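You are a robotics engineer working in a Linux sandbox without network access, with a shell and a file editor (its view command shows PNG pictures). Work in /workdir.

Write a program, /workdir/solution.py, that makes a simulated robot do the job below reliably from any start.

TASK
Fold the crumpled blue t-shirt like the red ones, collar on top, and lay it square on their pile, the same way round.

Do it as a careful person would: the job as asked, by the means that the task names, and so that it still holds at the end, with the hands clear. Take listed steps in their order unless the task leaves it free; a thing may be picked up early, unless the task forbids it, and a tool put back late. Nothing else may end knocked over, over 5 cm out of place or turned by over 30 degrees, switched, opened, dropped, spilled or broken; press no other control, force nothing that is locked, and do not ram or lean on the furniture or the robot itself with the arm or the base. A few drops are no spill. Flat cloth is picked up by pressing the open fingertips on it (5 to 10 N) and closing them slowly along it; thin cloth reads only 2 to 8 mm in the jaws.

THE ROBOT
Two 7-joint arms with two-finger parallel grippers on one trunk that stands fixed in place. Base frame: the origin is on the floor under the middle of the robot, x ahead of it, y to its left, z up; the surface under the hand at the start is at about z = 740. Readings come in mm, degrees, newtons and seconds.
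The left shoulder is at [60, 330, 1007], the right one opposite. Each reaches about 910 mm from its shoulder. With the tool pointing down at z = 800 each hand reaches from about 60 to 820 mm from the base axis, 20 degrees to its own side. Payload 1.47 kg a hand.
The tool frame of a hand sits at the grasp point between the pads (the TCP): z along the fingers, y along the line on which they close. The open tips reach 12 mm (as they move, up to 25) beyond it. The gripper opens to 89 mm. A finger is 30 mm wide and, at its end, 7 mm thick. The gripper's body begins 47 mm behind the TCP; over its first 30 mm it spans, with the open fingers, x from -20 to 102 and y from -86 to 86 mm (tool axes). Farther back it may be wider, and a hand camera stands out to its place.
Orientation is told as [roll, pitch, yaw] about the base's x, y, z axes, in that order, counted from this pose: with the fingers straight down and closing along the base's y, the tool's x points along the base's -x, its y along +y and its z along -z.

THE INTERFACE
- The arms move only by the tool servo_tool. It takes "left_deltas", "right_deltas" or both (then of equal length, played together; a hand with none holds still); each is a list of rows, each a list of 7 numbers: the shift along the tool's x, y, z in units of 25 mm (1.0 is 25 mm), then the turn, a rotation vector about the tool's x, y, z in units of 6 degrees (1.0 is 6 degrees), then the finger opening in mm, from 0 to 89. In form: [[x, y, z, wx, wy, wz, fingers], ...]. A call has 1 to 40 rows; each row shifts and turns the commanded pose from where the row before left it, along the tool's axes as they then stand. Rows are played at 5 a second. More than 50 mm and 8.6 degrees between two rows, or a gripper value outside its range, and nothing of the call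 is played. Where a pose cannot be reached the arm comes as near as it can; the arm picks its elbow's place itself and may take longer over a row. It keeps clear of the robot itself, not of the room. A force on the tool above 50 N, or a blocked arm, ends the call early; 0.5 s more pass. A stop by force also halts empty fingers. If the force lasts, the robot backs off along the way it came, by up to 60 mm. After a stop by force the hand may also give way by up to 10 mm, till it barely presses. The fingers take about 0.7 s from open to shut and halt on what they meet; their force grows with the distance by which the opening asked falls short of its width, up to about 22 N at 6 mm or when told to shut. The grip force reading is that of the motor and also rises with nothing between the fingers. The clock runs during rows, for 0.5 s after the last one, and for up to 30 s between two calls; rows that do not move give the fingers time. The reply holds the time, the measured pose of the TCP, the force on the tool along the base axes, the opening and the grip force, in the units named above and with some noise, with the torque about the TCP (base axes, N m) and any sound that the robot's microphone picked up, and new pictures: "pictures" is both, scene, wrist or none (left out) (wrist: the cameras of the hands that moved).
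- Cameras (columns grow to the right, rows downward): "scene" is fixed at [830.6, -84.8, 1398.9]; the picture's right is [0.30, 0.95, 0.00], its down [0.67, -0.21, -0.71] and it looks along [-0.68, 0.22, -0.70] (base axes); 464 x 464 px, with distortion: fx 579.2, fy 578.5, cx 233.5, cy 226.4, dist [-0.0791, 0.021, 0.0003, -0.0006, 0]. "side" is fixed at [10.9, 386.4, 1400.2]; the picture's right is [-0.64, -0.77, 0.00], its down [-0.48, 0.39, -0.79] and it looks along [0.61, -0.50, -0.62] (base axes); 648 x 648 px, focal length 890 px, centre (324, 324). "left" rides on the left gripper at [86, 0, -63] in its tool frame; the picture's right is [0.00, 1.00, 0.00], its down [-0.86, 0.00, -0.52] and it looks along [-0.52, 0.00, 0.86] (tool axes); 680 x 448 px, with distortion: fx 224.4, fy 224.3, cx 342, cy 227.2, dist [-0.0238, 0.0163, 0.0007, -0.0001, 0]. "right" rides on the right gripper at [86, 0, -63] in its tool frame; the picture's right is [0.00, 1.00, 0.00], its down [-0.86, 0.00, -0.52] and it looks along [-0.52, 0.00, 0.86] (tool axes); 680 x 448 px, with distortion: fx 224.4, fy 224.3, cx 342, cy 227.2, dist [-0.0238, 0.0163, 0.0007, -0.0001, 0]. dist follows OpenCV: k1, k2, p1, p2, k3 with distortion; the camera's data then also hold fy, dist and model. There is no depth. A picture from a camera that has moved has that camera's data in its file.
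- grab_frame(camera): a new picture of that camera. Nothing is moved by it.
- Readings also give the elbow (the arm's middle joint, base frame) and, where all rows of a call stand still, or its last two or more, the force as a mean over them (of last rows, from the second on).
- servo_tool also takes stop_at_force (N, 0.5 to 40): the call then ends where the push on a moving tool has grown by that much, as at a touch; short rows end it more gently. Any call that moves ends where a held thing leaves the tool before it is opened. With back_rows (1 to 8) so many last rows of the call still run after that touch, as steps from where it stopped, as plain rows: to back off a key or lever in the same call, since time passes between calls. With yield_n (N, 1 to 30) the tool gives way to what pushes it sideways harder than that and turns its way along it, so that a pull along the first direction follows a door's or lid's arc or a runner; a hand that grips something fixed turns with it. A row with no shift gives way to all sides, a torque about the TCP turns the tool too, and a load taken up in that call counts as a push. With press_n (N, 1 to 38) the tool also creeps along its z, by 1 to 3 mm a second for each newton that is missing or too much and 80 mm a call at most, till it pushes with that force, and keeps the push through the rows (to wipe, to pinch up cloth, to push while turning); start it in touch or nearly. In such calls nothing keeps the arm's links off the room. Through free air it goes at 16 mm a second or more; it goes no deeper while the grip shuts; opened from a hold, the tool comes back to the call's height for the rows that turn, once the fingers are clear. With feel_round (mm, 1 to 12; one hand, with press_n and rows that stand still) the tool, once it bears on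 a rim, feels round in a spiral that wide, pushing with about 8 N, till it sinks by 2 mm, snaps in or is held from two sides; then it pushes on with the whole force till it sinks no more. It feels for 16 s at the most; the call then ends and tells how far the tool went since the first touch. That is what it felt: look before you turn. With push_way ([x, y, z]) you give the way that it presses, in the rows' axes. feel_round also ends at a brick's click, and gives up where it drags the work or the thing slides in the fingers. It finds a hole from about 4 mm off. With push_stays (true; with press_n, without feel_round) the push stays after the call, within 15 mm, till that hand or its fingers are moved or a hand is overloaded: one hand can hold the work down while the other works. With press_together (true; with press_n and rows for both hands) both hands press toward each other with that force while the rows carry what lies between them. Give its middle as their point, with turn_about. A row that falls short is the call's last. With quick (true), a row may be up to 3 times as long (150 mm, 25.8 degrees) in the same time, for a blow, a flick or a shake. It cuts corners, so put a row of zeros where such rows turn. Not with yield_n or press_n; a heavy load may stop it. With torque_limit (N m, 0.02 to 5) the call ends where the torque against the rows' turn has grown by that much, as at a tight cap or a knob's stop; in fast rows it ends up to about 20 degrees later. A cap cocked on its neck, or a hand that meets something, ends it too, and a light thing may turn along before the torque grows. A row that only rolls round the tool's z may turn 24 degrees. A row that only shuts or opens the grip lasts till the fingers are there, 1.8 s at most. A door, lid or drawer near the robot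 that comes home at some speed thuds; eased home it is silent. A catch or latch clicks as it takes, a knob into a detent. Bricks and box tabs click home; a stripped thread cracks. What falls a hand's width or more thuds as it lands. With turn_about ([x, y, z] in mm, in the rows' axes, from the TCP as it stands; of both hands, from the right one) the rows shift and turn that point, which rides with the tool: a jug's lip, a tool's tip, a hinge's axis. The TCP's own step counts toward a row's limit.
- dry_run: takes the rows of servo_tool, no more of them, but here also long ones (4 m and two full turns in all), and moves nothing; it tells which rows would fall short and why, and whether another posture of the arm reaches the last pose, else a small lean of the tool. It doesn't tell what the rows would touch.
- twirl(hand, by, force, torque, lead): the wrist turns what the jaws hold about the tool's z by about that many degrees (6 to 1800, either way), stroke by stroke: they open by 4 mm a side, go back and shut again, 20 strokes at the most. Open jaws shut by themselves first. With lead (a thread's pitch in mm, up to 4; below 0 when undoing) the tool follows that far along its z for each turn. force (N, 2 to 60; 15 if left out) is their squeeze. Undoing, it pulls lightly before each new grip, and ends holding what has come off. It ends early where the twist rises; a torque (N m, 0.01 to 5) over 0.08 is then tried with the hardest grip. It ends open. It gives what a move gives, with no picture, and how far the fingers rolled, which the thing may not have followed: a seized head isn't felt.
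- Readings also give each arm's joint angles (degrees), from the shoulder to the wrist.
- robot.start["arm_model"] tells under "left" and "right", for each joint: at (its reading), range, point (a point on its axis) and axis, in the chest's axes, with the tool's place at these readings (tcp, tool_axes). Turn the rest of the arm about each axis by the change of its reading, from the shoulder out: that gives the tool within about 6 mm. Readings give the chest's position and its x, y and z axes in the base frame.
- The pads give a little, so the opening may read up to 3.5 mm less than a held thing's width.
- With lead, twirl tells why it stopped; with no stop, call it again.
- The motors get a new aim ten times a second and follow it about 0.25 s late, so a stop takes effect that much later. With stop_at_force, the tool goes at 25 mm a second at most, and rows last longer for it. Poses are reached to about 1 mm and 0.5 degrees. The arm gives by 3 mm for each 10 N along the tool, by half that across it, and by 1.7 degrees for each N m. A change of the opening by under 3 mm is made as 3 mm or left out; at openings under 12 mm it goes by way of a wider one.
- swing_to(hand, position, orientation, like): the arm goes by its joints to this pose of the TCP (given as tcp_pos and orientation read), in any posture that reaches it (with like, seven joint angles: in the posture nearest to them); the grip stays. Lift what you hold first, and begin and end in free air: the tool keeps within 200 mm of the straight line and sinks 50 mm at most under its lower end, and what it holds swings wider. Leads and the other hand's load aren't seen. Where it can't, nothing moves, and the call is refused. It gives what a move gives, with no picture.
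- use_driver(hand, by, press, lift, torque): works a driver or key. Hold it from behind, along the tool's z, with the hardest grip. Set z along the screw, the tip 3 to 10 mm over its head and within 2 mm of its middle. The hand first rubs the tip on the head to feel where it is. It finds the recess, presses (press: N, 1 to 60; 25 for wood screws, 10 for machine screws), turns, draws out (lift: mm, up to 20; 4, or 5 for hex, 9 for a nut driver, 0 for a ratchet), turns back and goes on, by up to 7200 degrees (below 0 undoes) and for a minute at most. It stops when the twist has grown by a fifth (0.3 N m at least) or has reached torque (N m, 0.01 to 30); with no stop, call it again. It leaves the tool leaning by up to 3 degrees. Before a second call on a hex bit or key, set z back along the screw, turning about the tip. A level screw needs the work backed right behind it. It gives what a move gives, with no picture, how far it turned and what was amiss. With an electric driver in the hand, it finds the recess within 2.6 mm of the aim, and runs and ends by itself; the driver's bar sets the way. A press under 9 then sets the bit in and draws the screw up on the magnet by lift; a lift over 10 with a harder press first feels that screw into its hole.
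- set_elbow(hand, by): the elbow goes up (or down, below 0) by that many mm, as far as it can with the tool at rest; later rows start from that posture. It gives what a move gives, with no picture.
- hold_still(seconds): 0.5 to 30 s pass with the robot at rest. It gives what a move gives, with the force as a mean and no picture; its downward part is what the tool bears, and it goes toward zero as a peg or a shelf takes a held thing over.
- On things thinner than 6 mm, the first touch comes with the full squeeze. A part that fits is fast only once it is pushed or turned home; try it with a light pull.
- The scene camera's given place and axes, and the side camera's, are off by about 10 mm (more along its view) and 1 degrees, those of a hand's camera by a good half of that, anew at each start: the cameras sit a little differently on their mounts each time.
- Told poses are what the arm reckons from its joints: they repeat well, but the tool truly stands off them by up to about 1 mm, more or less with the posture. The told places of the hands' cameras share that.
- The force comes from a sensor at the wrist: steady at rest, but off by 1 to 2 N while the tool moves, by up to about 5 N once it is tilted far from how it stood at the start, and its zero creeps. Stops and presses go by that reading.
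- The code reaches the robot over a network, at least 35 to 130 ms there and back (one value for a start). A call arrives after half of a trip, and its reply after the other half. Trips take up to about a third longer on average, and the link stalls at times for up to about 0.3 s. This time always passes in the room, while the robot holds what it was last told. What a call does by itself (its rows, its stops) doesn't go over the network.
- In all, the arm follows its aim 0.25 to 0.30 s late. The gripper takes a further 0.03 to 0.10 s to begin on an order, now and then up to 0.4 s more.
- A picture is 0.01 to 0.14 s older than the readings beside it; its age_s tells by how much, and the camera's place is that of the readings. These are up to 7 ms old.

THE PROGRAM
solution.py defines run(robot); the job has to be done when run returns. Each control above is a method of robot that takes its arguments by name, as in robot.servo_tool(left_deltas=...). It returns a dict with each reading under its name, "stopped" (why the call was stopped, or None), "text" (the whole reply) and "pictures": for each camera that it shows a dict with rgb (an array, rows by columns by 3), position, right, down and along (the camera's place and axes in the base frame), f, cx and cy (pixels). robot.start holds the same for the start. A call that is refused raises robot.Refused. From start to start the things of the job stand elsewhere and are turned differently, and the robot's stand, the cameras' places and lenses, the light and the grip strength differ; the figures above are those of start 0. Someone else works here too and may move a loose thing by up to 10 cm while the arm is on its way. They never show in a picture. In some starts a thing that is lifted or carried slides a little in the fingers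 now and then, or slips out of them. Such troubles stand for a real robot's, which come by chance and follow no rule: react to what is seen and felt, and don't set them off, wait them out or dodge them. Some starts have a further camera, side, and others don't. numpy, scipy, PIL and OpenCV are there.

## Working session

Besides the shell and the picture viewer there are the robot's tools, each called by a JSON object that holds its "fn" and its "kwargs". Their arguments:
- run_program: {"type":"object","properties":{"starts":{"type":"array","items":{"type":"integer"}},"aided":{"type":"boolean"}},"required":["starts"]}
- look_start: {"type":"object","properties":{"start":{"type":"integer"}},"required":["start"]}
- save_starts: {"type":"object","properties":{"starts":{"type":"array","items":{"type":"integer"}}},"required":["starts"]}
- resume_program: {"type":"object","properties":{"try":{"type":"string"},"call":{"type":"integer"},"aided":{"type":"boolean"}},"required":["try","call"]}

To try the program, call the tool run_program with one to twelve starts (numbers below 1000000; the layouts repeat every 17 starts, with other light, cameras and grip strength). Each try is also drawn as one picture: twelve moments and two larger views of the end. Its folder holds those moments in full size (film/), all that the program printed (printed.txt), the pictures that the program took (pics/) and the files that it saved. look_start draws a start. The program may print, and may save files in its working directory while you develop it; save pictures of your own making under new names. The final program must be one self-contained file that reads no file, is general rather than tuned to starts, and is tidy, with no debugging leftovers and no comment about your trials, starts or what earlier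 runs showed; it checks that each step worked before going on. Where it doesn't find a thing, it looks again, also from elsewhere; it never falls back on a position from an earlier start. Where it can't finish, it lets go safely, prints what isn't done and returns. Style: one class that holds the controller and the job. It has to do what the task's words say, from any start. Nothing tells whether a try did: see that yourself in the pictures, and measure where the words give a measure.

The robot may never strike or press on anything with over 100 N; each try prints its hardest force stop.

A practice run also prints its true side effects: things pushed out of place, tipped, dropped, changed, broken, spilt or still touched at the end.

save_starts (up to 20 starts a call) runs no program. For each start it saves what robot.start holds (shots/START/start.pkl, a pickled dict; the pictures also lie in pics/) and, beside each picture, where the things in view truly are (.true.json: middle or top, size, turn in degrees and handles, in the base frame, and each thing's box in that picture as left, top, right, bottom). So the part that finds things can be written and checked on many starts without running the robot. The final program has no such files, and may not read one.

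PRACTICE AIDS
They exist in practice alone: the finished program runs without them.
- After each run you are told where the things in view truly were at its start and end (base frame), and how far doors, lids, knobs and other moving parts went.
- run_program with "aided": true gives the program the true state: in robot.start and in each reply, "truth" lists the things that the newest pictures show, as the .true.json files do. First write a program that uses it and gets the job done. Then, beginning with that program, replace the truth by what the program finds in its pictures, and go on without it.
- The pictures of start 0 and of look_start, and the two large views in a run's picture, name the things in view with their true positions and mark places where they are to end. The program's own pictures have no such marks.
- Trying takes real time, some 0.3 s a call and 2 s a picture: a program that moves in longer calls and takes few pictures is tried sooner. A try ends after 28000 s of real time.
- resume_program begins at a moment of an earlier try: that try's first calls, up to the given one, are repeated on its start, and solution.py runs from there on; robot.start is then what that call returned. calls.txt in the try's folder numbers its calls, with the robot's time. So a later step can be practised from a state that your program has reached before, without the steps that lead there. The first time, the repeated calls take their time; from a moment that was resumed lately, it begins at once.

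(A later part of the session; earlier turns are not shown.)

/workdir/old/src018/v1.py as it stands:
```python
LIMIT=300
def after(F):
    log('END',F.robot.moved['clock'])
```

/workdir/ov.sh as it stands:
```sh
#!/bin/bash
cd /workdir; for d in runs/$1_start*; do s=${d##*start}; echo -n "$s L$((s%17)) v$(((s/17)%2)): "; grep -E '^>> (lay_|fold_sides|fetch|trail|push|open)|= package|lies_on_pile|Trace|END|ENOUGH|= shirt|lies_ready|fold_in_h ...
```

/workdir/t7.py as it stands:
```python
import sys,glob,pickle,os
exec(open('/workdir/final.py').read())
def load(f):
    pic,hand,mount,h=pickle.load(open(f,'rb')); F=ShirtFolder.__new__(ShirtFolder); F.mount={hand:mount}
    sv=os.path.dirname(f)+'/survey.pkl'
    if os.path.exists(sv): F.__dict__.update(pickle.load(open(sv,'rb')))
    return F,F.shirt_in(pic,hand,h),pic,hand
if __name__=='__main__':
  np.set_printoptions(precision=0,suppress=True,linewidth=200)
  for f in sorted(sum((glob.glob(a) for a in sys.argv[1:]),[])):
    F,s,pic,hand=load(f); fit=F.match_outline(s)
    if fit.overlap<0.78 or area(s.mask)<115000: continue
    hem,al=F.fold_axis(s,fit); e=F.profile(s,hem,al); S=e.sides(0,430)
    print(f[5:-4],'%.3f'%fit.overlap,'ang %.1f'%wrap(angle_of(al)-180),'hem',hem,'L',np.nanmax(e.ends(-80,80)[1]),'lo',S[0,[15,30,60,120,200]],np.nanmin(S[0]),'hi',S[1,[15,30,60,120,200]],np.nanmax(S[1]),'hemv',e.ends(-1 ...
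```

{"fn": "run_program", "kwargs": {"starts": [717,734,723,740,725,742,722,736,715,745,729,731], "aided": true}}

```text
start 717: the program ran to its end; ended at 292 s after 115 calls; force stops 0; side effects: none; picture: runs/021_start717/film.png
truly, at the start (base frame, mm): blue t-shirt middle [608.0, -337.0, 766.0], its own corners (two of the hem, then the upper outer ends) [[626.0, -342.0, 741.0], [590.0, -286.0, 741.0], [566.0, -252.0, 745.0], [678.0, -407.0, 741.0]], the middle of its top edge [602.0, -222.0, 741.0], 24% lying open; folded red t-shirt middle [525.0, -744.0, 771.0], turned -89.0 degrees; folded red t-shirt middle [535.0, -740.0, 750.0], turned -91.0 degrees
truly, at the end (base frame, mm): blue t-shirt middle [481.0, -230.0, 747.0], its own corners (two of the hem, then the upper outer ends) [[673.0, -80.0, 752.0], [441.0, -86.0, 757.0], [527.0, -241.0, 742.0], [587.0, -430.0, 741.0]], the middle of its top edge [425.0, -395.0, 782.0], 64% lying open

start 734: the program ran to its end; ended at 256 s after 106 calls; force stops 0; side effects: none; picture: runs/021_start734/film.png
truly, at the start (base frame, mm): blue t-shirt middle [608.0, -337.0, 766.0], its own corners (two of the hem, then the upper outer ends) [[626.0, -342.0, 741.0], [590.0, -286.0, 741.0], [566.0, -252.0, 745.0], [678.0, -407.0, 741.0]], the middle of its top edge [602.0, -222.0, 741.0], 24% lying open; folded red t-shirt middle [525.0, -744.0, 771.0], turned -89.0 degrees; folded red t-shirt middle [535.0, -740.0, 750.0], turned -91.0 degrees
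truly, at the end (base frame, mm): blue t-shirt middle [505.0, -742.0, 796.0], its own corners (two of the hem, then the upper outer ends) [[586.0, -729.0, 793.0], [582.0, -778.0, 790.0], [525.0, -752.0, 795.0], [524.0, -727.0, 791.0]], the middle of its top edge [613.0, -740.0, 788.0], 27% lying open; folded red t-shirt middle [513.0, -738.0, 771.0], turned -90.0 degrees; folded red t-shirt middle [529.0, -730.0, 750.0], turned -88.0 degrees

start 723: the program ran to its end; ended at 246 s after 104 calls; force stops 0; side effects: none; picture: runs/021_start723/film.png
truly, at the start (base frame, mm): blue t-shirt middle [572.0, 182.0, 766.0], its own corners (two of the hem, then the upper outer ends) [[589.0, 173.0, 741.0], [563.0, 235.0, 741.0], [546.0, 273.0, 745.0], [628.0, 100.0, 741.0]], the middle of its top edge [587.0, 296.0, 741.0], 24% lying open; folded red t-shirt middle [525.0, -145.0, 771.0], turned -89.0 degrees; folded red t-shirt middle [535.0, -141.0, 750.0], turned -91.0 degrees
truly, at the end (base frame, mm): blue t-shirt middle [518.0, -145.0, 798.0], its own corners (two of the hem, then the upper outer ends) [[577.0, -107.0, 787.0], [607.0, -185.0, 790.0], [511.0, -220.0, 810.0], [490.0, -94.0, 805.0]], the middle of its top edge [623.0, -144.0, 784.0], 27% lying open; folded red t-shirt middle [525.0, -145.0, 771.0], turned -89.0 degrees; folded red t-shirt middle [535.0, -141.0, 750.0], turned -91.0 degrees

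start 740: the program ran to its end; ended at 270 s after 113 calls; force stops 0; side effects: none; picture: runs/021_start740/film.png
truly, at the start (base frame, mm): blue t-shirt middle [572.0, 182.0, 766.0], its own corners (two of the hem, then the upper outer ends) [[589.0, 174.0, 741.0], [563.0, 235.0, 741.0], [545.0, 273.0, 745.0], [628.0, 101.0, 741.0]], the middle of its top edge [586.0, 296.0, 741.0], 24% lying open; folded red t-shirt middle [525.0, -144.0, 771.0], turned -89.0 degrees; folded red t-shirt middle [535.0, -140.0, 750.0], turned -91.0 degrees
truly, at the end (base frame, mm): blue t-shirt middle [514.0, -135.0, 796.0], its own corners (two of the hem, then the upper outer ends) [[579.0, -105.0, 788.0], [592.0, -187.0, 798.0], [542.0, -179.0, 791.0], [500.0, -140.0, 787.0]], the middle of its top edge [623.0, -122.0, 783.0], 28% lying open; folded red t-shirt middle [525.0, -144.0, 771.0], turned -89.0 degrees; folded red t-shirt middle [535.0, -140.0, 750.0], turned -91.0 degrees

start 725: the program ran to its end; ended at 295 s after 123 calls; force stops 0; side effects: child tee is still touched; picture: runs/021_start725/film.png
truly, at the start (base frame, mm): blue t-shirt middle [597.0, -15.0, 766.0], its own corners (two of the hem, then the upper outer ends) [[612.0, -26.0, 741.0], [595.0, 38.0, 741.0], [583.0, 79.0, 745.0], [641.0, -104.0, 741.0]], the middle of its top edge [627.0, 96.0, 741.0], 24% lying open; folded red t-shirt middle [575.0, -394.0, 771.0], turned -89.0 degrees; folded red t-shirt middle [585.0, -390.0, 750.0], turned -91.0 degrees
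truly, at the end (base frame, mm): blue t-shirt middle [547.0, -12.0, 748.0], its own corners (two of the hem, then the upper outer ends) [[738.0, -130.0, 757.0], [522.0, -207.0, 747.0], [616.0, -43.0, 755.0], [614.0, 161.0, 741.0]], the middle of its top edge [475.0, 179.0, 745.0], 60% lying open; folded red t-shirt middle [585.0, -390.0, 750.0], turned -91.0 degrees; folded red t-shirt middle [575.0, -394.0, 771.0], turned -89.0 degrees

start 742: the program ran to its end; ended at 276 s after 110 calls; force stops 0; side effects: none; picture: runs/021_start742/film.png
truly, at the start (base frame, mm): blue t-shirt middle [597.0, -15.0, 766.0], its own corners (two of the hem, then the upper outer ends) [[612.0, -26.0, 741.0], [595.0, 38.0, 741.0], [583.0, 79.0, 745.0], [641.0, -104.0, 741.0]], the middle of its top edge [627.0, 96.0, 741.0], 24% lying open
truly, at the end (base frame, mm): blue t-shirt middle [568.0, -392.0, 797.0], its own corners (two of the hem, then the upper outer ends) [[652.0, -377.0, 795.0], [644.0, -429.0, 792.0], [567.0, -411.0, 787.0], [577.0, -344.0, 795.0]], the middle of its top edge [680.0, -394.0, 783.0], 27% lying open; folded red t-shirt middle [575.0, -394.0, 771.0], turned -89.0 degrees; folded red t-shirt middle [585.0, -390.0, 750.0], turned -91.0 degrees

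start 722: the program ran to its end; ended at 228 s after 100 calls; force stops 0; side effects: none; picture: runs/021_start722/film.png
truly, at the start (base frame, mm): blue t-shirt middle [571.0, 84.0, 766.0], its own corners (two of the hem, then the upper outer ends) [[587.0, 73.0, 741.0], [568.0, 137.0, 741.0], [555.0, 177.0, 745.0], [617.0, -4.0, 741.0]], the middle of its top edge [599.0, 195.0, 741.0], 24% lying open; folded red t-shirt middle [475.0, -244.0, 771.0], turned -89.0 degrees; folded red t-shirt middle [485.0, -240.0, 750.0], turned -91.0 degrees
truly, at the end (base frame, mm): blue t-shirt middle [475.0, -251.0, 797.0], its own corners (two of the hem, then the upper outer ends) [[539.0, -229.0, 793.0], [559.0, -263.0, 791.0], [476.0, -330.0, 803.0], [487.0, -191.0, 795.0]], the middle of its top edge [583.0, -255.0, 783.0], 26% lying open; folded red t-shirt middle [475.0, -245.0, 771.0], turned -89.0 degrees; folded red t-shirt middle [485.0, -240.0, 750.0], turned -91.0 degrees

start 736: the program ran to its end; ended at 242 s after 103 calls; force stops 0; side effects: none; picture: runs/021_start736/film.png
truly, at the start (base frame, mm): blue t-shirt middle [405.0, 158.0, 766.0], its own corners (two of the hem, then the upper outer ends) [[419.0, 145.0, 741.0], [411.0, 211.0, 741.0], [405.0, 252.0, 745.0], [436.0, 64.0, 741.0]], the middle of its top edge [450.0, 263.0, 741.0], 24% lying open; folded red t-shirt middle [425.0, -245.0, 771.0], turned -89.0 degrees; folded red t-shirt middle [435.0, -240.0, 750.0], turned -91.0 degrees
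truly, at the end (base frame, mm): blue t-shirt middle [430.0, -237.0, 795.0], its own corners (two of the hem, then the upper outer ends) [[509.0, -217.0, 794.0], [496.0, -249.0, 790.0], [483.0, -280.0, 790.0], [412.0, -194.0, 802.0]], the middle of its top edge [545.0, -243.0, 775.0], 27% lying open; folded red t-shirt middle [425.0, -245.0, 771.0], turned -89.0 degrees; folded red t-shirt middle [435.0, -240.0, 750.0], turned -91.0 degrees

start 715: the program ran to its end; ended at 291 s after 112 calls; force stops 0; side effects: child tee is still touched; picture: runs/021_start715/film.png
truly, at the start (base frame, mm): blue t-shirt middle [622.0, 49.0, 766.0], its own corners (two of the hem, then the upper outer ends) [[637.0, 37.0, 741.0], [624.0, 102.0, 741.0], [616.0, 143.0, 745.0], [660.0, -43.0, 741.0]], the middle of its top edge [660.0, 157.0, 741.0], 24% lying open; folded red t-shirt middle [525.0, -344.0, 771.0], turned -89.0 degrees; folded red t-shirt middle [535.0, -340.0, 750.0], turned -91.0 degrees
truly, at the end (base frame, mm): blue t-shirt middle [553.0, 59.0, 747.0], its own corners (two of the hem, then the upper outer ends) [[781.0, 177.0, 742.0], [757.0, -11.0, 758.0], [400.0, -5.0, 750.0], [432.0, 198.0, 741.0]], the middle of its top edge [362.0, 34.0, 742.0], 67% lying open; folded red t-shirt middle [535.0, -340.0, 750.0], turned -91.0 degrees; folded red t-shirt middle [525.0, -344.0, 771.0], turned -89.0 degrees

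start 745: the program ran to its end; ended at 251 s after 100 calls; force stops 0; side effects: none; picture: runs/021_start745/film.png
truly, at the start (base frame, mm): blue t-shirt middle [604.0, -123.0, 766.0], its own corners (two of the hem, then the upper outer ends) [[623.0, -127.0, 741.0], [581.0, -74.0, 741.0], [555.0, -42.0, 745.0], [680.0, -186.0, 741.0]], the middle of its top edge [588.0, -9.0, 741.0], 24% lying open; folded red t-shirt middle [525.0, -444.0, 771.0], turned -89.0 degrees; folded red t-shirt middle [535.0, -440.0, 750.0], turned -91.0 degrees
truly, at the end (base frame, mm): blue t-shirt middle [519.0, -446.0, 796.0], its own corners (two of the hem, then the upper outer ends) [[594.0, -433.0, 794.0], [597.0, -493.0, 790.0], [546.0, -444.0, 801.0], [538.0, -461.0, 786.0]], the middle of its top edge [629.0, -441.0, 783.0], 27% lying open; folded red t-shirt middle [525.0, -444.0, 771.0], turned -89.0 degrees; folded red t-shirt middle [535.0, -440.0, 750.0], turned -91.0 degrees

start 729: the program ran to its end; ended at 293 s after 129 calls; force stops 0; side effects: child tee is still touched; picture: runs/021_start729/film.png
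truly, at the start (base frame, mm): blue t-shirt middle [468.0, 123.0, 766.0], its own corners (two of the hem, then the upper outer ends) [[487.0, 120.0, 741.0], [442.0, 169.0, 741.0], [413.0, 200.0, 745.0], [548.0, 64.0, 741.0]], the middle of its top edge [444.0, 235.0, 741.0], 24% lying open; folded red t-shirt middle [375.0, -295.0, 771.0], turned -89.0 degrees; folded red t-shirt middle [385.0, -291.0, 750.0], turned -91.0 degrees
truly, at the end (base frame, mm): blue t-shirt middle [487.0, 97.0, 1108.0], its own corners (two of the hem, then the upper outer ends) [[537.0, 37.0, 955.0], [547.0, -24.0, 1216.0], [528.0, 69.0, 967.0], [413.0, 196.0, 1119.0]], the middle of its top edge [410.0, 210.0, 1136.0], 16% lying open

start 731: the program ran to its end; ended at 292 s after 107 calls; force stops 0; side effects: child tee is still touched; picture: runs/021_start731/film.png
truly, at the start (base frame, mm): blue t-shirt middle [519.0, 114.0, 766.0], its own corners (two of the hem, then the upper outer ends) [[538.0, 111.0, 741.0], [496.0, 162.0, 741.0], [469.0, 195.0, 745.0], [595.0, 51.0, 741.0]], the middle of its top edge [503.0, 228.0, 741.0], 24% lying open; folded red t-shirt middle [425.0, -295.0, 771.0], turned -89.0 degrees; folded red t-shirt middle [435.0, -290.0, 750.0], turned -91.0 degrees
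truly, at the end (base frame, mm): blue t-shirt middle [492.0, 69.0, 747.0], its own corners (two of the hem, then the upper outer ends) [[702.0, 219.0, 751.0], [683.0, -46.0, 741.0], [390.0, -73.0, 741.0], [368.0, 262.0, 751.0]], the middle of its top edge [301.0, 59.0, 742.0], 85% lying open; folded red t-shirt middle [435.0, -290.0, 750.0], turned -91.0 degrees; folded red t-shirt middle [425.0, -295.0, 771.0], turned -89.0 degrees
```

```bash
cd /workdir; ./ov.sh 021; python3 t9.py 021
```

```text
715 L1 v0: 4 ends L 15 trailing corners L 27 shoulders L 38 hem READY FOLD_SIDES 52 67 69 fold L 80 shoulders L 94 hem L 107 shoulders READY FOLD_SIDES ENOUGH 
717 L3 v0: 4 ends L 16 trailing corners L 28 shoulders L 39 hem READY FOLD_SIDES 49 60 73 HALF LAY_ON_PILE 85 [199x198 f6.74] OPEN_UP TRAIL 96 ends L 106 tips L ENOUGH 
722 L8 v0: 4 ends L 15 trailing corners L 27 shoulders L 39 hem READY FOLD_SIDES 52 63 73 HALF LAY_ON_PILE 84 [218x186 f-8.04] 100 [218x186 f-8] lies_on_pile True END 228.4 
723 L9 v0: 6 ends L 18 trailing corners L 32 shoulders L 46 hem READY FOLD_SIDES 58 67 76 HALF LAY_ON_PILE 87 [211x184 f-2.89] 104 [211x198 f-2.58] lies_on_pile True END 245.7 
725 L11 v0: 4 ends L 14 trailing corners L 27 shoulders L 39 hem READY FOLD_SIDES 47 55 66 76 86 HALF LAY_ON_PILE 99 [218x212 f2] OPEN_UP TRAIL 112 ends L ENOUGH 
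729 L15 v0: 4 ends L 15 trailing corners L 26 shoulders L 40 hem READY FOLD_SIDES 54 !S65 !S66 71 HALF LAY_ON_PILE 86 [212x208 f-2] 107 [255x210 f40.8] lies_on_pile False 109 113 None FETCH TRAIL 122 ends L ENOUGH 
731 L0 v1: 4 ends L 14 trailing corners L 25 shoulders L 37 hem READY FOLD_SIDES 50 67 71 fold L 86 flank L 98 hem L ENOUGH 
734 L3 v1: 4 ends L 13 trailing corners L 24 shoulders L 36 hem READY FOLD_SIDES 45 52 63 HALF LAY_ON_PILE 75 [216x192 f-8] PUSH_PILE 100 [218x192 f-7.08] lies_on_pile True PUSH_PILE 106 [219x192 f-8.04] lies_on_pile True END 255.7 
736 L5 v1: 4 ends L 13 trailing corners L 27 shoulders L 41 hem READY FOLD_SIDES 54 70 HALF LAY_ON_PILE 81 [223x186 f-8.12] 103 [216x188 f-10] lies_on_pile True END 242.2 
740 L9 v1: 4 ends L 14 trailing corners L 25 shoulders L 38 hem L 51 shoulders READY FOLD_SIDES 62 73 84 HALF LAY_ON_PILE 94 [238x192 f-2] 113 [226x190 f-9] lies_on_pile True END 269.4 
742 L11 v1: 4 ends L 13 trailing corners L 25 shoulders L 39 hem READY FOLD_SIDES 46 62 71 85 HALF LAY_ON_PILE 96 [215x195 f-7.04] 110 [216x192 f-8] lies_on_pile True END 276.1 
745 L14 v1: 4 ends L 14 trailing corners L 25 shoulders L 37 hem READY FOLD_SIDES 51 67 HALF LAY_ON_PILE 83 [224x181 f-11] 100 [226x184 f-9.83] lies_on_pile True END 251.1 
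722 table [183. 217.] pile [186. 218.] a-1 fill 0.91 mid [18. -4.] | out R [-94.  -2.   2.   2.] L [-94. -14. -12.  -6.] near [-26. -23. -30.] far [ 7.  2. -3.  0. -6.] | seen [ 9. -1.] -0.0
723 table [182. 207.] pile [198. 211.] a2 fill 0.92 mid [5. 4.] | out R [-8. -6. -0. -4.] L [-20.   4.   6.  12.] near [-16. -15. -20.] far [ -8.  -4. -15. -10. -18.] | seen [3. 2.] -0.0
734 table [208. 236.] pile [192. 219.] a1 fill 0.89 mid [-14. -44.] | out R [44. 38. 34. 32.] L [-44. -52. -44. -48.] near [10.  5. -0.] far [ -30.  -32.  -23.  -38. -229.] | seen [ -1. -46.] 0.0
736 table [182. 219.] pile [188. 216.] a-1 fill 0.93 mid [15.  9.] | out R [-94. -12. -14.  -8.] L [-94.   4.   4.   6.] near [-24. -21. -26.] far [ 4.  8.  3.  8. -1.] | seen [1. 2.] 1.2
740 table [192. 232.] pile [190. 226.] a2 fill 0.88 mid [ 1. 12.] | out R [-12. -14. -16. -28.] L [ 6.  6. 10.  8.] near [-15.  -5.  -4.] far [-52.  -2. -12. -22. -18.] | seen [0. 1.] 0.0
742 table [194. 212.] pile [192. 216.] a-1 fill 0.90 mid [1. 0.] | out R [ -2.  -2. -10. -10.] L [-8. -4. -8. -6.] near [-10.  -7. -16.] far [-14.  -7. -15.  -8. -14.] | seen [-2. -0.] 1.2
745 table [179. 222.] pile [184. 226.] a-0 fill 0.89 mid [6. 1.] | out R [-4. -6. -4. -4.] L [-10.  -8.  -8.  -2.] near [-10.  -9. -14.] far [ -6.   4. -13. -10. -20.] | seen [ 2. -0.] 0.0
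```

```bash
cd /workdir && ls && cat v1.py && wc -l src/*.py && cat mk.sh
```

```text
e.py
e1.py
e10.py
e11.py
e12.py
e13.py
e14.py
e15.py
e2.py
e3.py
e4.py
e5.py
e6.py
e7.py
e8.py
e9.py
ed.py
f.py
final.py
g.py
h.py
lib.py
m.py
mk.sh
mock.py
mont.py
o.py
old
orth.py
ov.sh
pics
runs
shots
solution.py
src
start0
t1.py
t10.py
t11.py
t12.py
t13.py
t14.py
t15.py
t16.py
t17.py
t18.py
t19.py
t2.py
t20.py
t21.py
t3.py
t4.py
t5.py
t6.py
t7.py
t8.py
t9.py
v
v1.py
w.py
z.py
LIMIT=290
if startno()>0 and (startno()//17)%2==1: VMAX,FIRST,ALONE=47,1,40
def after(F):
    log('END',F.robot.moved['clock'])
  108 src/a_head.py
  297 src/b_ctrl.py
  180 src/c_see.py
  317 src/d_spread.py
   91 src/dev.py
  306 src/e_fold.py
 1299 total
#!/bin/bash
cd /workdir; cat src/[a-e]_*.py > final.py; cat final.py src/dev.py $1 > solution.py
```

```bash
cd /workdir && cat src/a_head.py src/b_ctrl.py
```

```text
"""Spread out a crumpled t-shirt, fold it like those on the pile and lay it on top of them.

Lengths are in mm and angles in degrees, in the base frame. A pose is the array
[x, y, z, heading, lean_x, lean_y, opening]: the point between the fingertips, the way
in which the hand's camera stands out, the way and angle by which the wrist leans from
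upright, and the opening of the fingers.
"""
from copy import copy
from types import SimpleNamespace

import cv2
import numpy as np
from scipy import ndimage
from scipy.optimize import least_squares, minimize
from scipy.spatial.distance import cdist
from scipy.spatial.transform import Rotation

SIDE = {'left': 1, 'right': -1}
OTHER = {'left': 'right', 'right': 'left'}
SHOULDER = {hand: np.array([60.0, 330.0 * side, 1007.0]) for hand, side in SIDE.items()}
TABLE = 740.0
TIP = 24.5                  # the nearly shut fingertips lie this far beyond the TCP
FINGER_ARC = 0.003          # they fall short of that by this times (opening - 30) squared
UPPER_ARM, FOREARM = 298.0, 351.0
REACH = 170.0, 632.0        # least and greatest span from the shoulder to the forearm's end
ROOM = 72.0                 # least distance between the middle lines of the two arms
TWIST = 166.0               # greatest turn of a hand from facing away from its shoulder
CAMERA = np.array([86.0, 0.0, -63.0])
FINGER_MARKS = np.array([[14, -48.8, 12], [-14.8, -44.7, 12], [14, 48.8, 12], [-14.8, 44.7, 12]])

FAST = dict(step=110, turn=22, quick=True)
STEADY = dict(step=44, turn=8)
GENTLE = dict(step=32, turn=8)

CELL = 2.0                  # plan views: columns run along x, rows along y
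CORNER = np.array([100.0, -1100.0])
GRID = CORNER + CELL * np.stack(np.meshgrid(np.arange(500), np.arange(1000)), -1)

# Half the outline of the flat shirt: (from the hem toward the collar, from the middle outward).
HALF_OUTLINE = [(0, 157), (252, 157), (252, 195), (330, 228), (392, 145), (432, 49), (424, 0)]
OUTLINE = np.array(HALF_OUTLINE + [(v, -u) for v, u in HALF_OUTLINE[-2::-1]], float)
LENGTH = 432.0

PATIENCE = 600.0            # seconds after which a folded shirt is not opened again
TIME_LIMIT = 900.0          # seconds after which the shirt is not spread again


def unit(vector):
    return np.asarray(vector, float) / np.linalg.norm(vector)


def way(angle):
    return np.array([np.cos(np.radians(angle)), np.sin(np.radians(angle))])


def angle_of(vector):
    return np.degrees(np.arctan2(vector[1], vector[0]))


def left_of(vector):
    return np.array([-vector[1], vector[0]])


def wrap(angle, turn=360):
    return (angle + turn / 2) % turn - turn / 2


def tool_frame(pose):
    """The TCP and the tool's axes (as columns) at a pose."""
    turn = Rotation.from_rotvec([-pose[5], pose[4], 0], degrees=True)
    axes = (turn * Rotation.from_euler('z', pose[3], degrees=True)).as_matrix() * [1, -1, -1]
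    return pose[:3] - TIP * axes[:, 2], axes


def project(picture, points):
    """Pixels of base-frame points; (-9, -9) for those far outside the picture."""
    ray = (points - picture['position']) @ np.array([picture[k] for k in ('right', 'down', 'along')]).T
    x, y = (ray[..., k] / np.maximum(ray[..., 2], 1.0) for k in (0, 1))
    k1, k2, p1, p2, k3 = picture.get('dist', (0, 0, 0, 0, 0))
    r2 = x * x + y * y
    gain = 1 + r2 * (k1 + r2 * (k2 + r2 * k3))
    column = picture['cx'] + picture['f'] * (x * gain + 2 * p1 * x * y + p2 * (r2 + 2 * x * x))
    row = picture['cy'] + picture.get('fy', picture['f']) * (y * gain + 2 * p2 * x * y + p1 * (r2 + 2 * y * y))
    return np.where((r2 < 4)[..., None], np.stack([column, row], -1), -9.0)


def remounted(picture, error):
    """The picture with its camera shifted and turned by error, given in the camera's axes."""
    axes = np.array([picture[k] for k in ('right', 'down', 'along')]).T
    right, down, along = (axes @ Rotation.from_rotvec(error[3:], degrees=True).as_matrix()).T
    return dict(picture, position=picture['position'] + axes @ error[:3], right=right, down=down, along=along)


def largest_patch(mask):
    labels, count = ndimage.label(mask)
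    return labels == 1 + np.argmax(np.bincount(labels.ravel())[1:]) if count else mask


def area(mask):
    return mask.sum() * CELL ** 2


def mask_at(mask, points):
    """The values of a plan view's mask at points of the table."""
    cells = np.moveaxis((points - CORNER) / CELL, -1, 0)[::-1]
    return ndimage.map_coordinates(mask.astype(np.float32), cells, order=1) > 0.5


class ShirtFolder:
    """Drives both arms and does the job."""

    def __init__(self, robot):
        self.robot = robot
        self.now = robot.start
        self.aim = {hand: self.measured(hand, 89.0) for hand in SIDE}
        self.mount = {hand: np.zeros(6) for hand in SIDE}
        self.pile = None
        self.table_edge = None
        self.free_side = 1      # side of the pile on which the work is done; 1 is the left
        self.middle = 0.0       # y of the working place beside the pile
        self.collar_x = None    # x of the collar when the shirt lies ready to be folded
        self.trailing = None    # the way in which the free corners of the shirt were left to trail
        self.slack = 0          # by how much the checks are eased in later attempts

    # ------------------------------------------------------------------ moving

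    def measured(self, hand, opening):
        """The pose that the newest readings tell."""
        tcp = np.array(self.now[hand + '_tcp_pos'], float)
        axes = Rotation.from_euler('xyz', self.now[hand + '_orientation'], degrees=True).as_matrix() * [-1, 1, -1]
        back = -axes[:, 2]
        lean = back[:2] / max(np.linalg.norm(back[:2]), 1e-9) * np.degrees(np.arccos(np.clip(back[2], -1, 1)))
        heading = angle_of(Rotation.from_rotvec([lean[1], -lean[0], 0], degrees=True).apply(axes[:, 0]))
        wound = angle_of(tcp - SHOULDER[hand]) + SIDE[hand] * self.now[hand + '_joint angles'][6]
        return np.r_[tcp + TIP * axes[:, 2], wound + wrap(heading - wound), lean, opening]

    def force(self, hand):
        return np.array(self.now[hand + '_wrist_force'], float)

    def holds(self, hand):
        return self.aim[hand][6] == 0 and 1.8 < self.now[hand + '_gripper_width'] < 30

    @staticmethod
    def wrist_joints(hand, pose):
        """Where the wrist's two joints are at a pose: the one on the tool's axis and the one at the forearm's end."""
        tcp, axes = tool_frame(pose)
        wrist = tcp - 247 * axes[:, 2]
        home = SHOULDER[hand] - wrist
        return wrist, wrist + 76 * unit(home - (home @ axes[:, 2]) * axes[:, 2])

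    def in_reach(self, hand, pose):
        return REACH[0] < np.linalg.norm(self.wrist_joints(hand, pose)[1] - SHOULDER[hand]) < REACH[1]

    def arm_points(self, hand, pose):
        """Points along the arm at a pose, from the camera to the shoulder, with the elbow up."""
        tcp, axes = tool_frame(pose)
        wrist, forearm = self.wrist_joints(hand, pose)
        span, ahead = np.linalg.norm(forearm - SHOULDER[hand]), unit(forearm - SHOULDER[hand])
        along = min((UPPER_ARM ** 2 - FOREARM ** 2 + span ** 2) / (2 * span), UPPER_ARM)
        elbow = SHOULDER[hand] + along * ahead + np.sqrt(UPPER_ARM ** 2 - along ** 2) * unit([0, 0, 1] - ahead[2] * ahead)
        chain = [tcp + 0.7 * axes @ CAMERA, tcp - 80 * axes[:, 2], wrist, forearm, elbow, SHOULDER[hand]]
        return np.concatenate([np.linspace(a, b, 14) for a, b in zip(chain, chain[1:])])

    @staticmethod
    def pose(point, height, heading, lean=(0, 0), opening=0):
        """The pose whose lowest fingertip corner is at that height over the table."""
        pose = np.r_[point, TABLE + height, heading, lean, opening].astype(float)
        pose[2] += 14 * abs(tool_frame(pose)[1][2, 0])
        return pose

    def reaching(self, hand, point, height, heading, lean=(0, 0), opening=0):
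        """Like pose, with the wrist leaning toward its shoulder, or away from it, as far as the reach asks."""
        span = np.linalg.norm(self.wrist_joints(hand, self.pose(point, height, heading, lean))[1] - SHOULDER[hand])
        home = unit(SHOULDER[hand][:2] - point) * np.sign(span - np.mean(REACH))
        for extra in range(0, 80, 2):
            pose = self.pose(point, height, heading, lean + extra * home, opening)
            if self.in_reach(hand, pose) or np.linalg.norm(pose[4:6]) > (66 if height < 150 else 80):
                break
        return pose

    def shifted(self, hand, shift, opening=None):
        """The hand's pose after a shift, leaning as far as the reach then asks."""
        pose = self.aim[hand]
        height = pose[2] - self.pose(pose[:2], 0, pose[3], pose[4:6])[2]
        return self.reaching(hand, pose[:2] + shift[:2], height + shift[2], pose[3], pose[4:6],
                             pose[6] if opening is None else opening)

    def play(self, tracks, pressing=False, **options):
        """Play one pose a row. True if the hands got to the last one."""
        for first in range(0, len(next(iter(tracks.values()))), 40):
            rows = {}
            for hand, track in tracks.items():
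                rows[hand + '_deltas'] = []
                tcp, axes = tool_frame(self.aim[hand])
                for pose in track[first:first + 40]:
                    next_tcp, next_axes = tool_frame(pose)
                    turn = Rotation.from_matrix(axes.T @ next_axes).as_rotvec(degrees=True)
                    rows[hand + '_deltas'].append(np.r_[(next_tcp - tcp) @ axes / 25, turn / 6, pose[6]].tolist())
                    tcp, axes = next_tcp, next_axes
            self.now = self.robot.servo_tool(**rows, **options)
            arrived = not self.now['stopped']
            for hand, track in tracks.items():
                told = track[first:first + 40][-1]
                off = self.measured(hand, told[6]) - told
                if self.now['stopped'] or np.abs(off).max() > (15 if pressing else 4):
                    self.aim[hand] = told + off
                else:
                    self.aim[hand] = told if pressing else told + 0.6 * off
                arrived = arrived and np.abs(off).max() < 20
            if not arrived:
                return False
        return True

    def go(self, ways, step, turn, **options):
        """Move through waypoints, the hands in step with each other."""
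        count = max(len(poses) for poses in ways.values())
        ways = {hand: np.array([self.aim[hand]] + poses + poses[-1:] * (count - len(poses)))
                for hand, poses in ways.items()}
        tracks = {hand: [] for hand in ways}
        for k in range(count):
            legs = [poses[k + 1] - poses[k] for poses in ways.values()]
            rows = max(max(np.linalg.norm(leg[:3]) / step, np.linalg.norm(leg[3:6]) / turn) for leg in legs)
            rows = max(1, int(np.ceil(rows)))
            for hand, poses in ways.items():
                part = np.linspace(poses[k], poses[k + 1], rows + 1)[1:]
                part[:, 6] = poses[k + 1][6]
                tracks[hand] += list(part)
        return self.play(tracks, **options)

    def unwind(self):
        """Swing an empty arm back into its plain posture if its joints have wound up against each other."""
        joints = {hand: self.now[hand + '_joint angles'] for hand in SIDE}
        wound = [hand for hand, angles in joints.items() if not (-70 < angles[2] < 35 and abs(angles[4]) < 70 and angles[5] > 0)]
        if wound:
            self.go({hand: [self.clear_of_table(hand), self.parked(hand)] for hand in SIDE}, **FAST)
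        for hand in wound:
            tcp = tool_frame(self.parked(hand))[0]
            turn = float(-SIDE[hand] * angle_of(tcp - SHOULDER[hand]))
            try:
                self.now = self.robot.swing_to(hand=hand, position=tcp.tolist(), orientation=[0, 0, 180],
                                               like=[turn, -27, 0, 133, 0, 74, turn])
            except self.robot.Refused:
                continue
            self.aim[hand] = self.measured(hand, self.aim[hand][6])

    def clear_of_table(self, hand, height=130):
        return self.shifted(hand, [0, 0, max(0, TABLE + height - self.aim[hand][2])])

    def parked(self, hand):
        return self.pose([400, np.clip(self.middle + 370 * SIDE[hand], -620, 620)], 260, 0, opening=89)

    def view_pose(self, hand, point):
        """The pose from which the hand's camera has about 600 mm of table round the point in view."""
        for extra in range(40):
            tilt = 14 + min(extra, 12)
            camera = np.r_[point[0] + 12 - 11 * (tilt - 14), point[1], TABLE + 530]
            camera += 12 * max(0, extra - 12) * unit(SHOULDER[hand] - camera)
            pose = np.array([0, 0, 0, 0, -tilt, 0, 89.0])
            tcp, axes = tool_frame(pose)
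            pose[:3] = camera - tcp - axes @ CAMERA
            if self.in_reach(hand, pose):
                break
        return pose

    # ------------------------------------------------------------------ gripping

    def off_pile(self, points):
        """How far points lie outside the pile's outline; below 0 inside it."""
        along = way(self.pile.angle)
        local = np.abs((points - self.pile.centre) @ np.array([along, left_of(along)]).T)
        return (local - [self.pile.length / 2 + 6, self.pile.width / 2 + 6]).max(-1)

    def grip_posture(self, hand, spot, roll=4):
        """Heading and lean with which the fingers close across the spot's edge, the outer one lowest; or None.

        The hand tilts about its closing line where the spot is far; if that is not
        enough, the closing line gives way.
        """
        if self.off_pile(spot.edge + np.outer([74 - spot.depth, -spot.depth], spot.out)).min() < 0:
            return None
        ahead = angle_of(spot.edge - SHOULDER[hand][:2])
        wish = ahead if spot.heading is None else np.clip(spot.heading, ahead - TWIST + 90, ahead + TWIST - 90)
        square = wish + wrap(angle_of(spot.out) + 90 - wish, 180)
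        options = [(abs(swing - spot.swing) + 0.7 * (tilt - spot.tilt) + 0.6 * more, swing, tilt, more)
                   for swing in range(-70, 71, 10) for tilt in range(spot.tilt, 57, 4) for more in (0, 8, 16)
                   if abs(square + swing - ahead) <= TWIST]
        for _, swing, tilt, more in sorted(options):
            across = left_of(way(square + swing))
            lean = -tilt * way(square + swing) + min(roll + more, 24) * across * np.sign(across @ spot.out)
            if self.in_reach(hand, self.pose(spot.edge + (22 - spot.depth) * spot.out, 0, square + swing, lean)):
                return square + swing, lean
        return None

    def can_take(self, spots):
        """Whether both hands reach their spots and can lift them, with neither under the other's arm or close to it."""
        for hand, spot in spots.items():
            own, other = (each.edge - SHOULDER[hand][:2] for each in (spot, spots[OTHER[hand]]))
            if other @ own < own @ own and SIDE[hand] * other @ left_of(unit(own)) > -70:
                return False
        postures = {hand: self.grip_posture(hand, spot) for hand, spot in spots.items()}
        return all(postures.values()) and all(cdist(*(
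            self.arm_points(hand, self.pose(spot.edge - 36 * spot.out, height, *postures[hand]))
            for hand, spot in spots.items())).min() > ROOM for height in (0, 90))

    def find_edge(self, hand, spot, within=25):
        """The spot's edge as the hand's newest picture shows it; None if it isn't there any more."""
        steps = np.arange(-within - 20.0, within + 21)
        points = spot.edge + steps[:, None, None] * spot.out + np.linspace(-12, 12, 13)[:, None] * left_of(spot.out)
        blue = self.colours(self.now['pictures'][hand], hand, points, spot.thick).blue
        inside = np.nonzero(blue.sum(1) >= 3)[0]
        if len(inside) == 0 or abs(steps[inside[-1]]) > within:
            return None
        return spot.edge + steps[inside[-1]] * spot.out

    def pinch(self, spots, width=48):
        """Take the cloth by its edge, one spot for each hand. True if every hand holds it.

        The inner finger pins the cloth at the spot's depth while the outer one slides in
        along the table and turns the edge up.
        """
        postures = {hand: self.grip_posture(hand, spot, np.degrees(spot.thick / width)) for hand, spot in spots.items()}
        if not all(postures.values()):
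            return False

        def at(hand, opening, height):
            spot, (heading, lean) = spots[hand], postures[hand]
            axes = tool_frame(self.pose(spot.edge, 0, heading, lean))[1]
            outward = axes[:, 1] * np.sign(axes[:2, 1] @ spot.out)
            point = spot.edge - spot.depth * spot.out + outward[:2] * opening / 2
            point = point + axes[:2, 0] * np.clip(56 * axes[2, 0], -14, 14)
            return self.pose(point, height + abs(outward[2]) * opening / 2, heading, lean, opening)

        self.unwind()
        ways = {}
        for hand in SIDE:
            if hand in spots:
                hover = at(hand, width, 75)
                beside = self.reaching(hand, hover[:2] + [0, 70 * SIDE[hand]], 145, hover[3], hover[4:6], width)
                ways[hand] = [self.clear_of_table(hand), beside, hover]
            else:
                ways[hand] = [self.clear_of_table(hand), self.parked(hand)]
        if not self.go(ways, **FAST, pictures='wrist'):
            return False
        for hand, spot in spots.items():
            edge = self.find_edge(hand, spot)
            if edge is None:
                return False
            overhang = self.table_edge + 4 - (edge + (width - spot.depth) * spot.out)[0]
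            spot.edge = edge + [np.clip(overhang, 0, 90), 0]

        idle = {hand: self.force(hand)[2] for hand in spots}
        low = {hand: -1.5 for hand in spots}
        tracks = {hand: [*np.linspace(self.aim[hand], at(hand, width, 24), 4)[1:],
                         *(at(hand, width, height) for height in (8, 1, -1.5, -1.5))] for hand in spots}
        for _ in range(10):
            if not self.play(tracks, pressing=True):
                return False
            pushes = {hand: self.force(hand)[2] - idle[hand] for hand in spots}
            if all(2.8 < push < 6.3 for push in pushes.values()):
                break
            for hand, push in pushes.items():
                low[hand] += np.clip(0.25 * (push - 4.4), -0.9, 1.5) * (not 2.8 < push < 6.3)
            tracks = {hand: [at(hand, width, low[hand])] for hand in spots}
        if max(pushes.values()) > 9:
            return False

        def rise(spot, opening):
            reach = FINGER_ARC * ((width - 30) ** 2 - max(opening - 30, 0) ** 2)
            return max(reach, spot.ease * (1 - opening / width) ** 3)

        openings = np.r_[np.linspace(width, 13, round(width / 8)), 0, 0]
        tracks = {hand: [np.r_[at(hand, ahead, low[hand] + rise(spot, ahead))[:6], opening]
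                         for opening, ahead in zip(openings, np.r_[openings[1:], 0])] for hand, spot in spots.items()}
        return self.play(tracks, pressing=True) and all(self.holds(hand) for hand in spots)

    def grab(self, hand, point):
        """Feel down onto the cloth at the point and pinch up what lies there. True if the hand holds it."""
        def at(height):
            return self.reaching(hand, point, height, angle_of(point - SHOULDER[hand][:2]), opening=56)

        self.unwind()
        other = OTHER[hand]
        if not self.go({hand: [self.clear_of_table(hand, 170), at(170), at(100)],
                        other: [self.clear_of_table(other), self.parked(other)]}, **FAST):
            return False
        self.go({hand: [at(-8)]}, step=10, turn=8, stop_at_force=4)
        self.play({hand: [np.r_[self.aim[hand][:6], opening] for opening in (56, 56, 48, 40, 32, 24, 16, 0, 0)]}, press_n=8)
        return self.holds(hand)

    def let_go(self):
        """Open the fingers that are shut and take the hands up."""
        ways = {hand: [self.shifted(hand, [0, 0, 2], 40), self.shifted(hand, [0, 0, 6], 40),
                       self.shifted(hand, [0, 0, 70], 40)] for hand in SIDE if self.aim[hand][6] == 0}
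        if ways:
            self.go(ways, **STEADY)

    @staticmethod
    def spot(edge, out, depth=26, thick=3, heading=None, swing=0, tilt=0, ease=1):
        """A place to grip: a point of the edge, the way out from the cloth, and the posture wished for.

        The inner finger is set down depth inside the edge, and the hand rises by ease as it shuts.
        """
        return SimpleNamespace(edge=edge, out=unit(out), depth=depth, thick=thick,
                               heading=heading, swing=swing, tilt=tilt, ease=ease)
```

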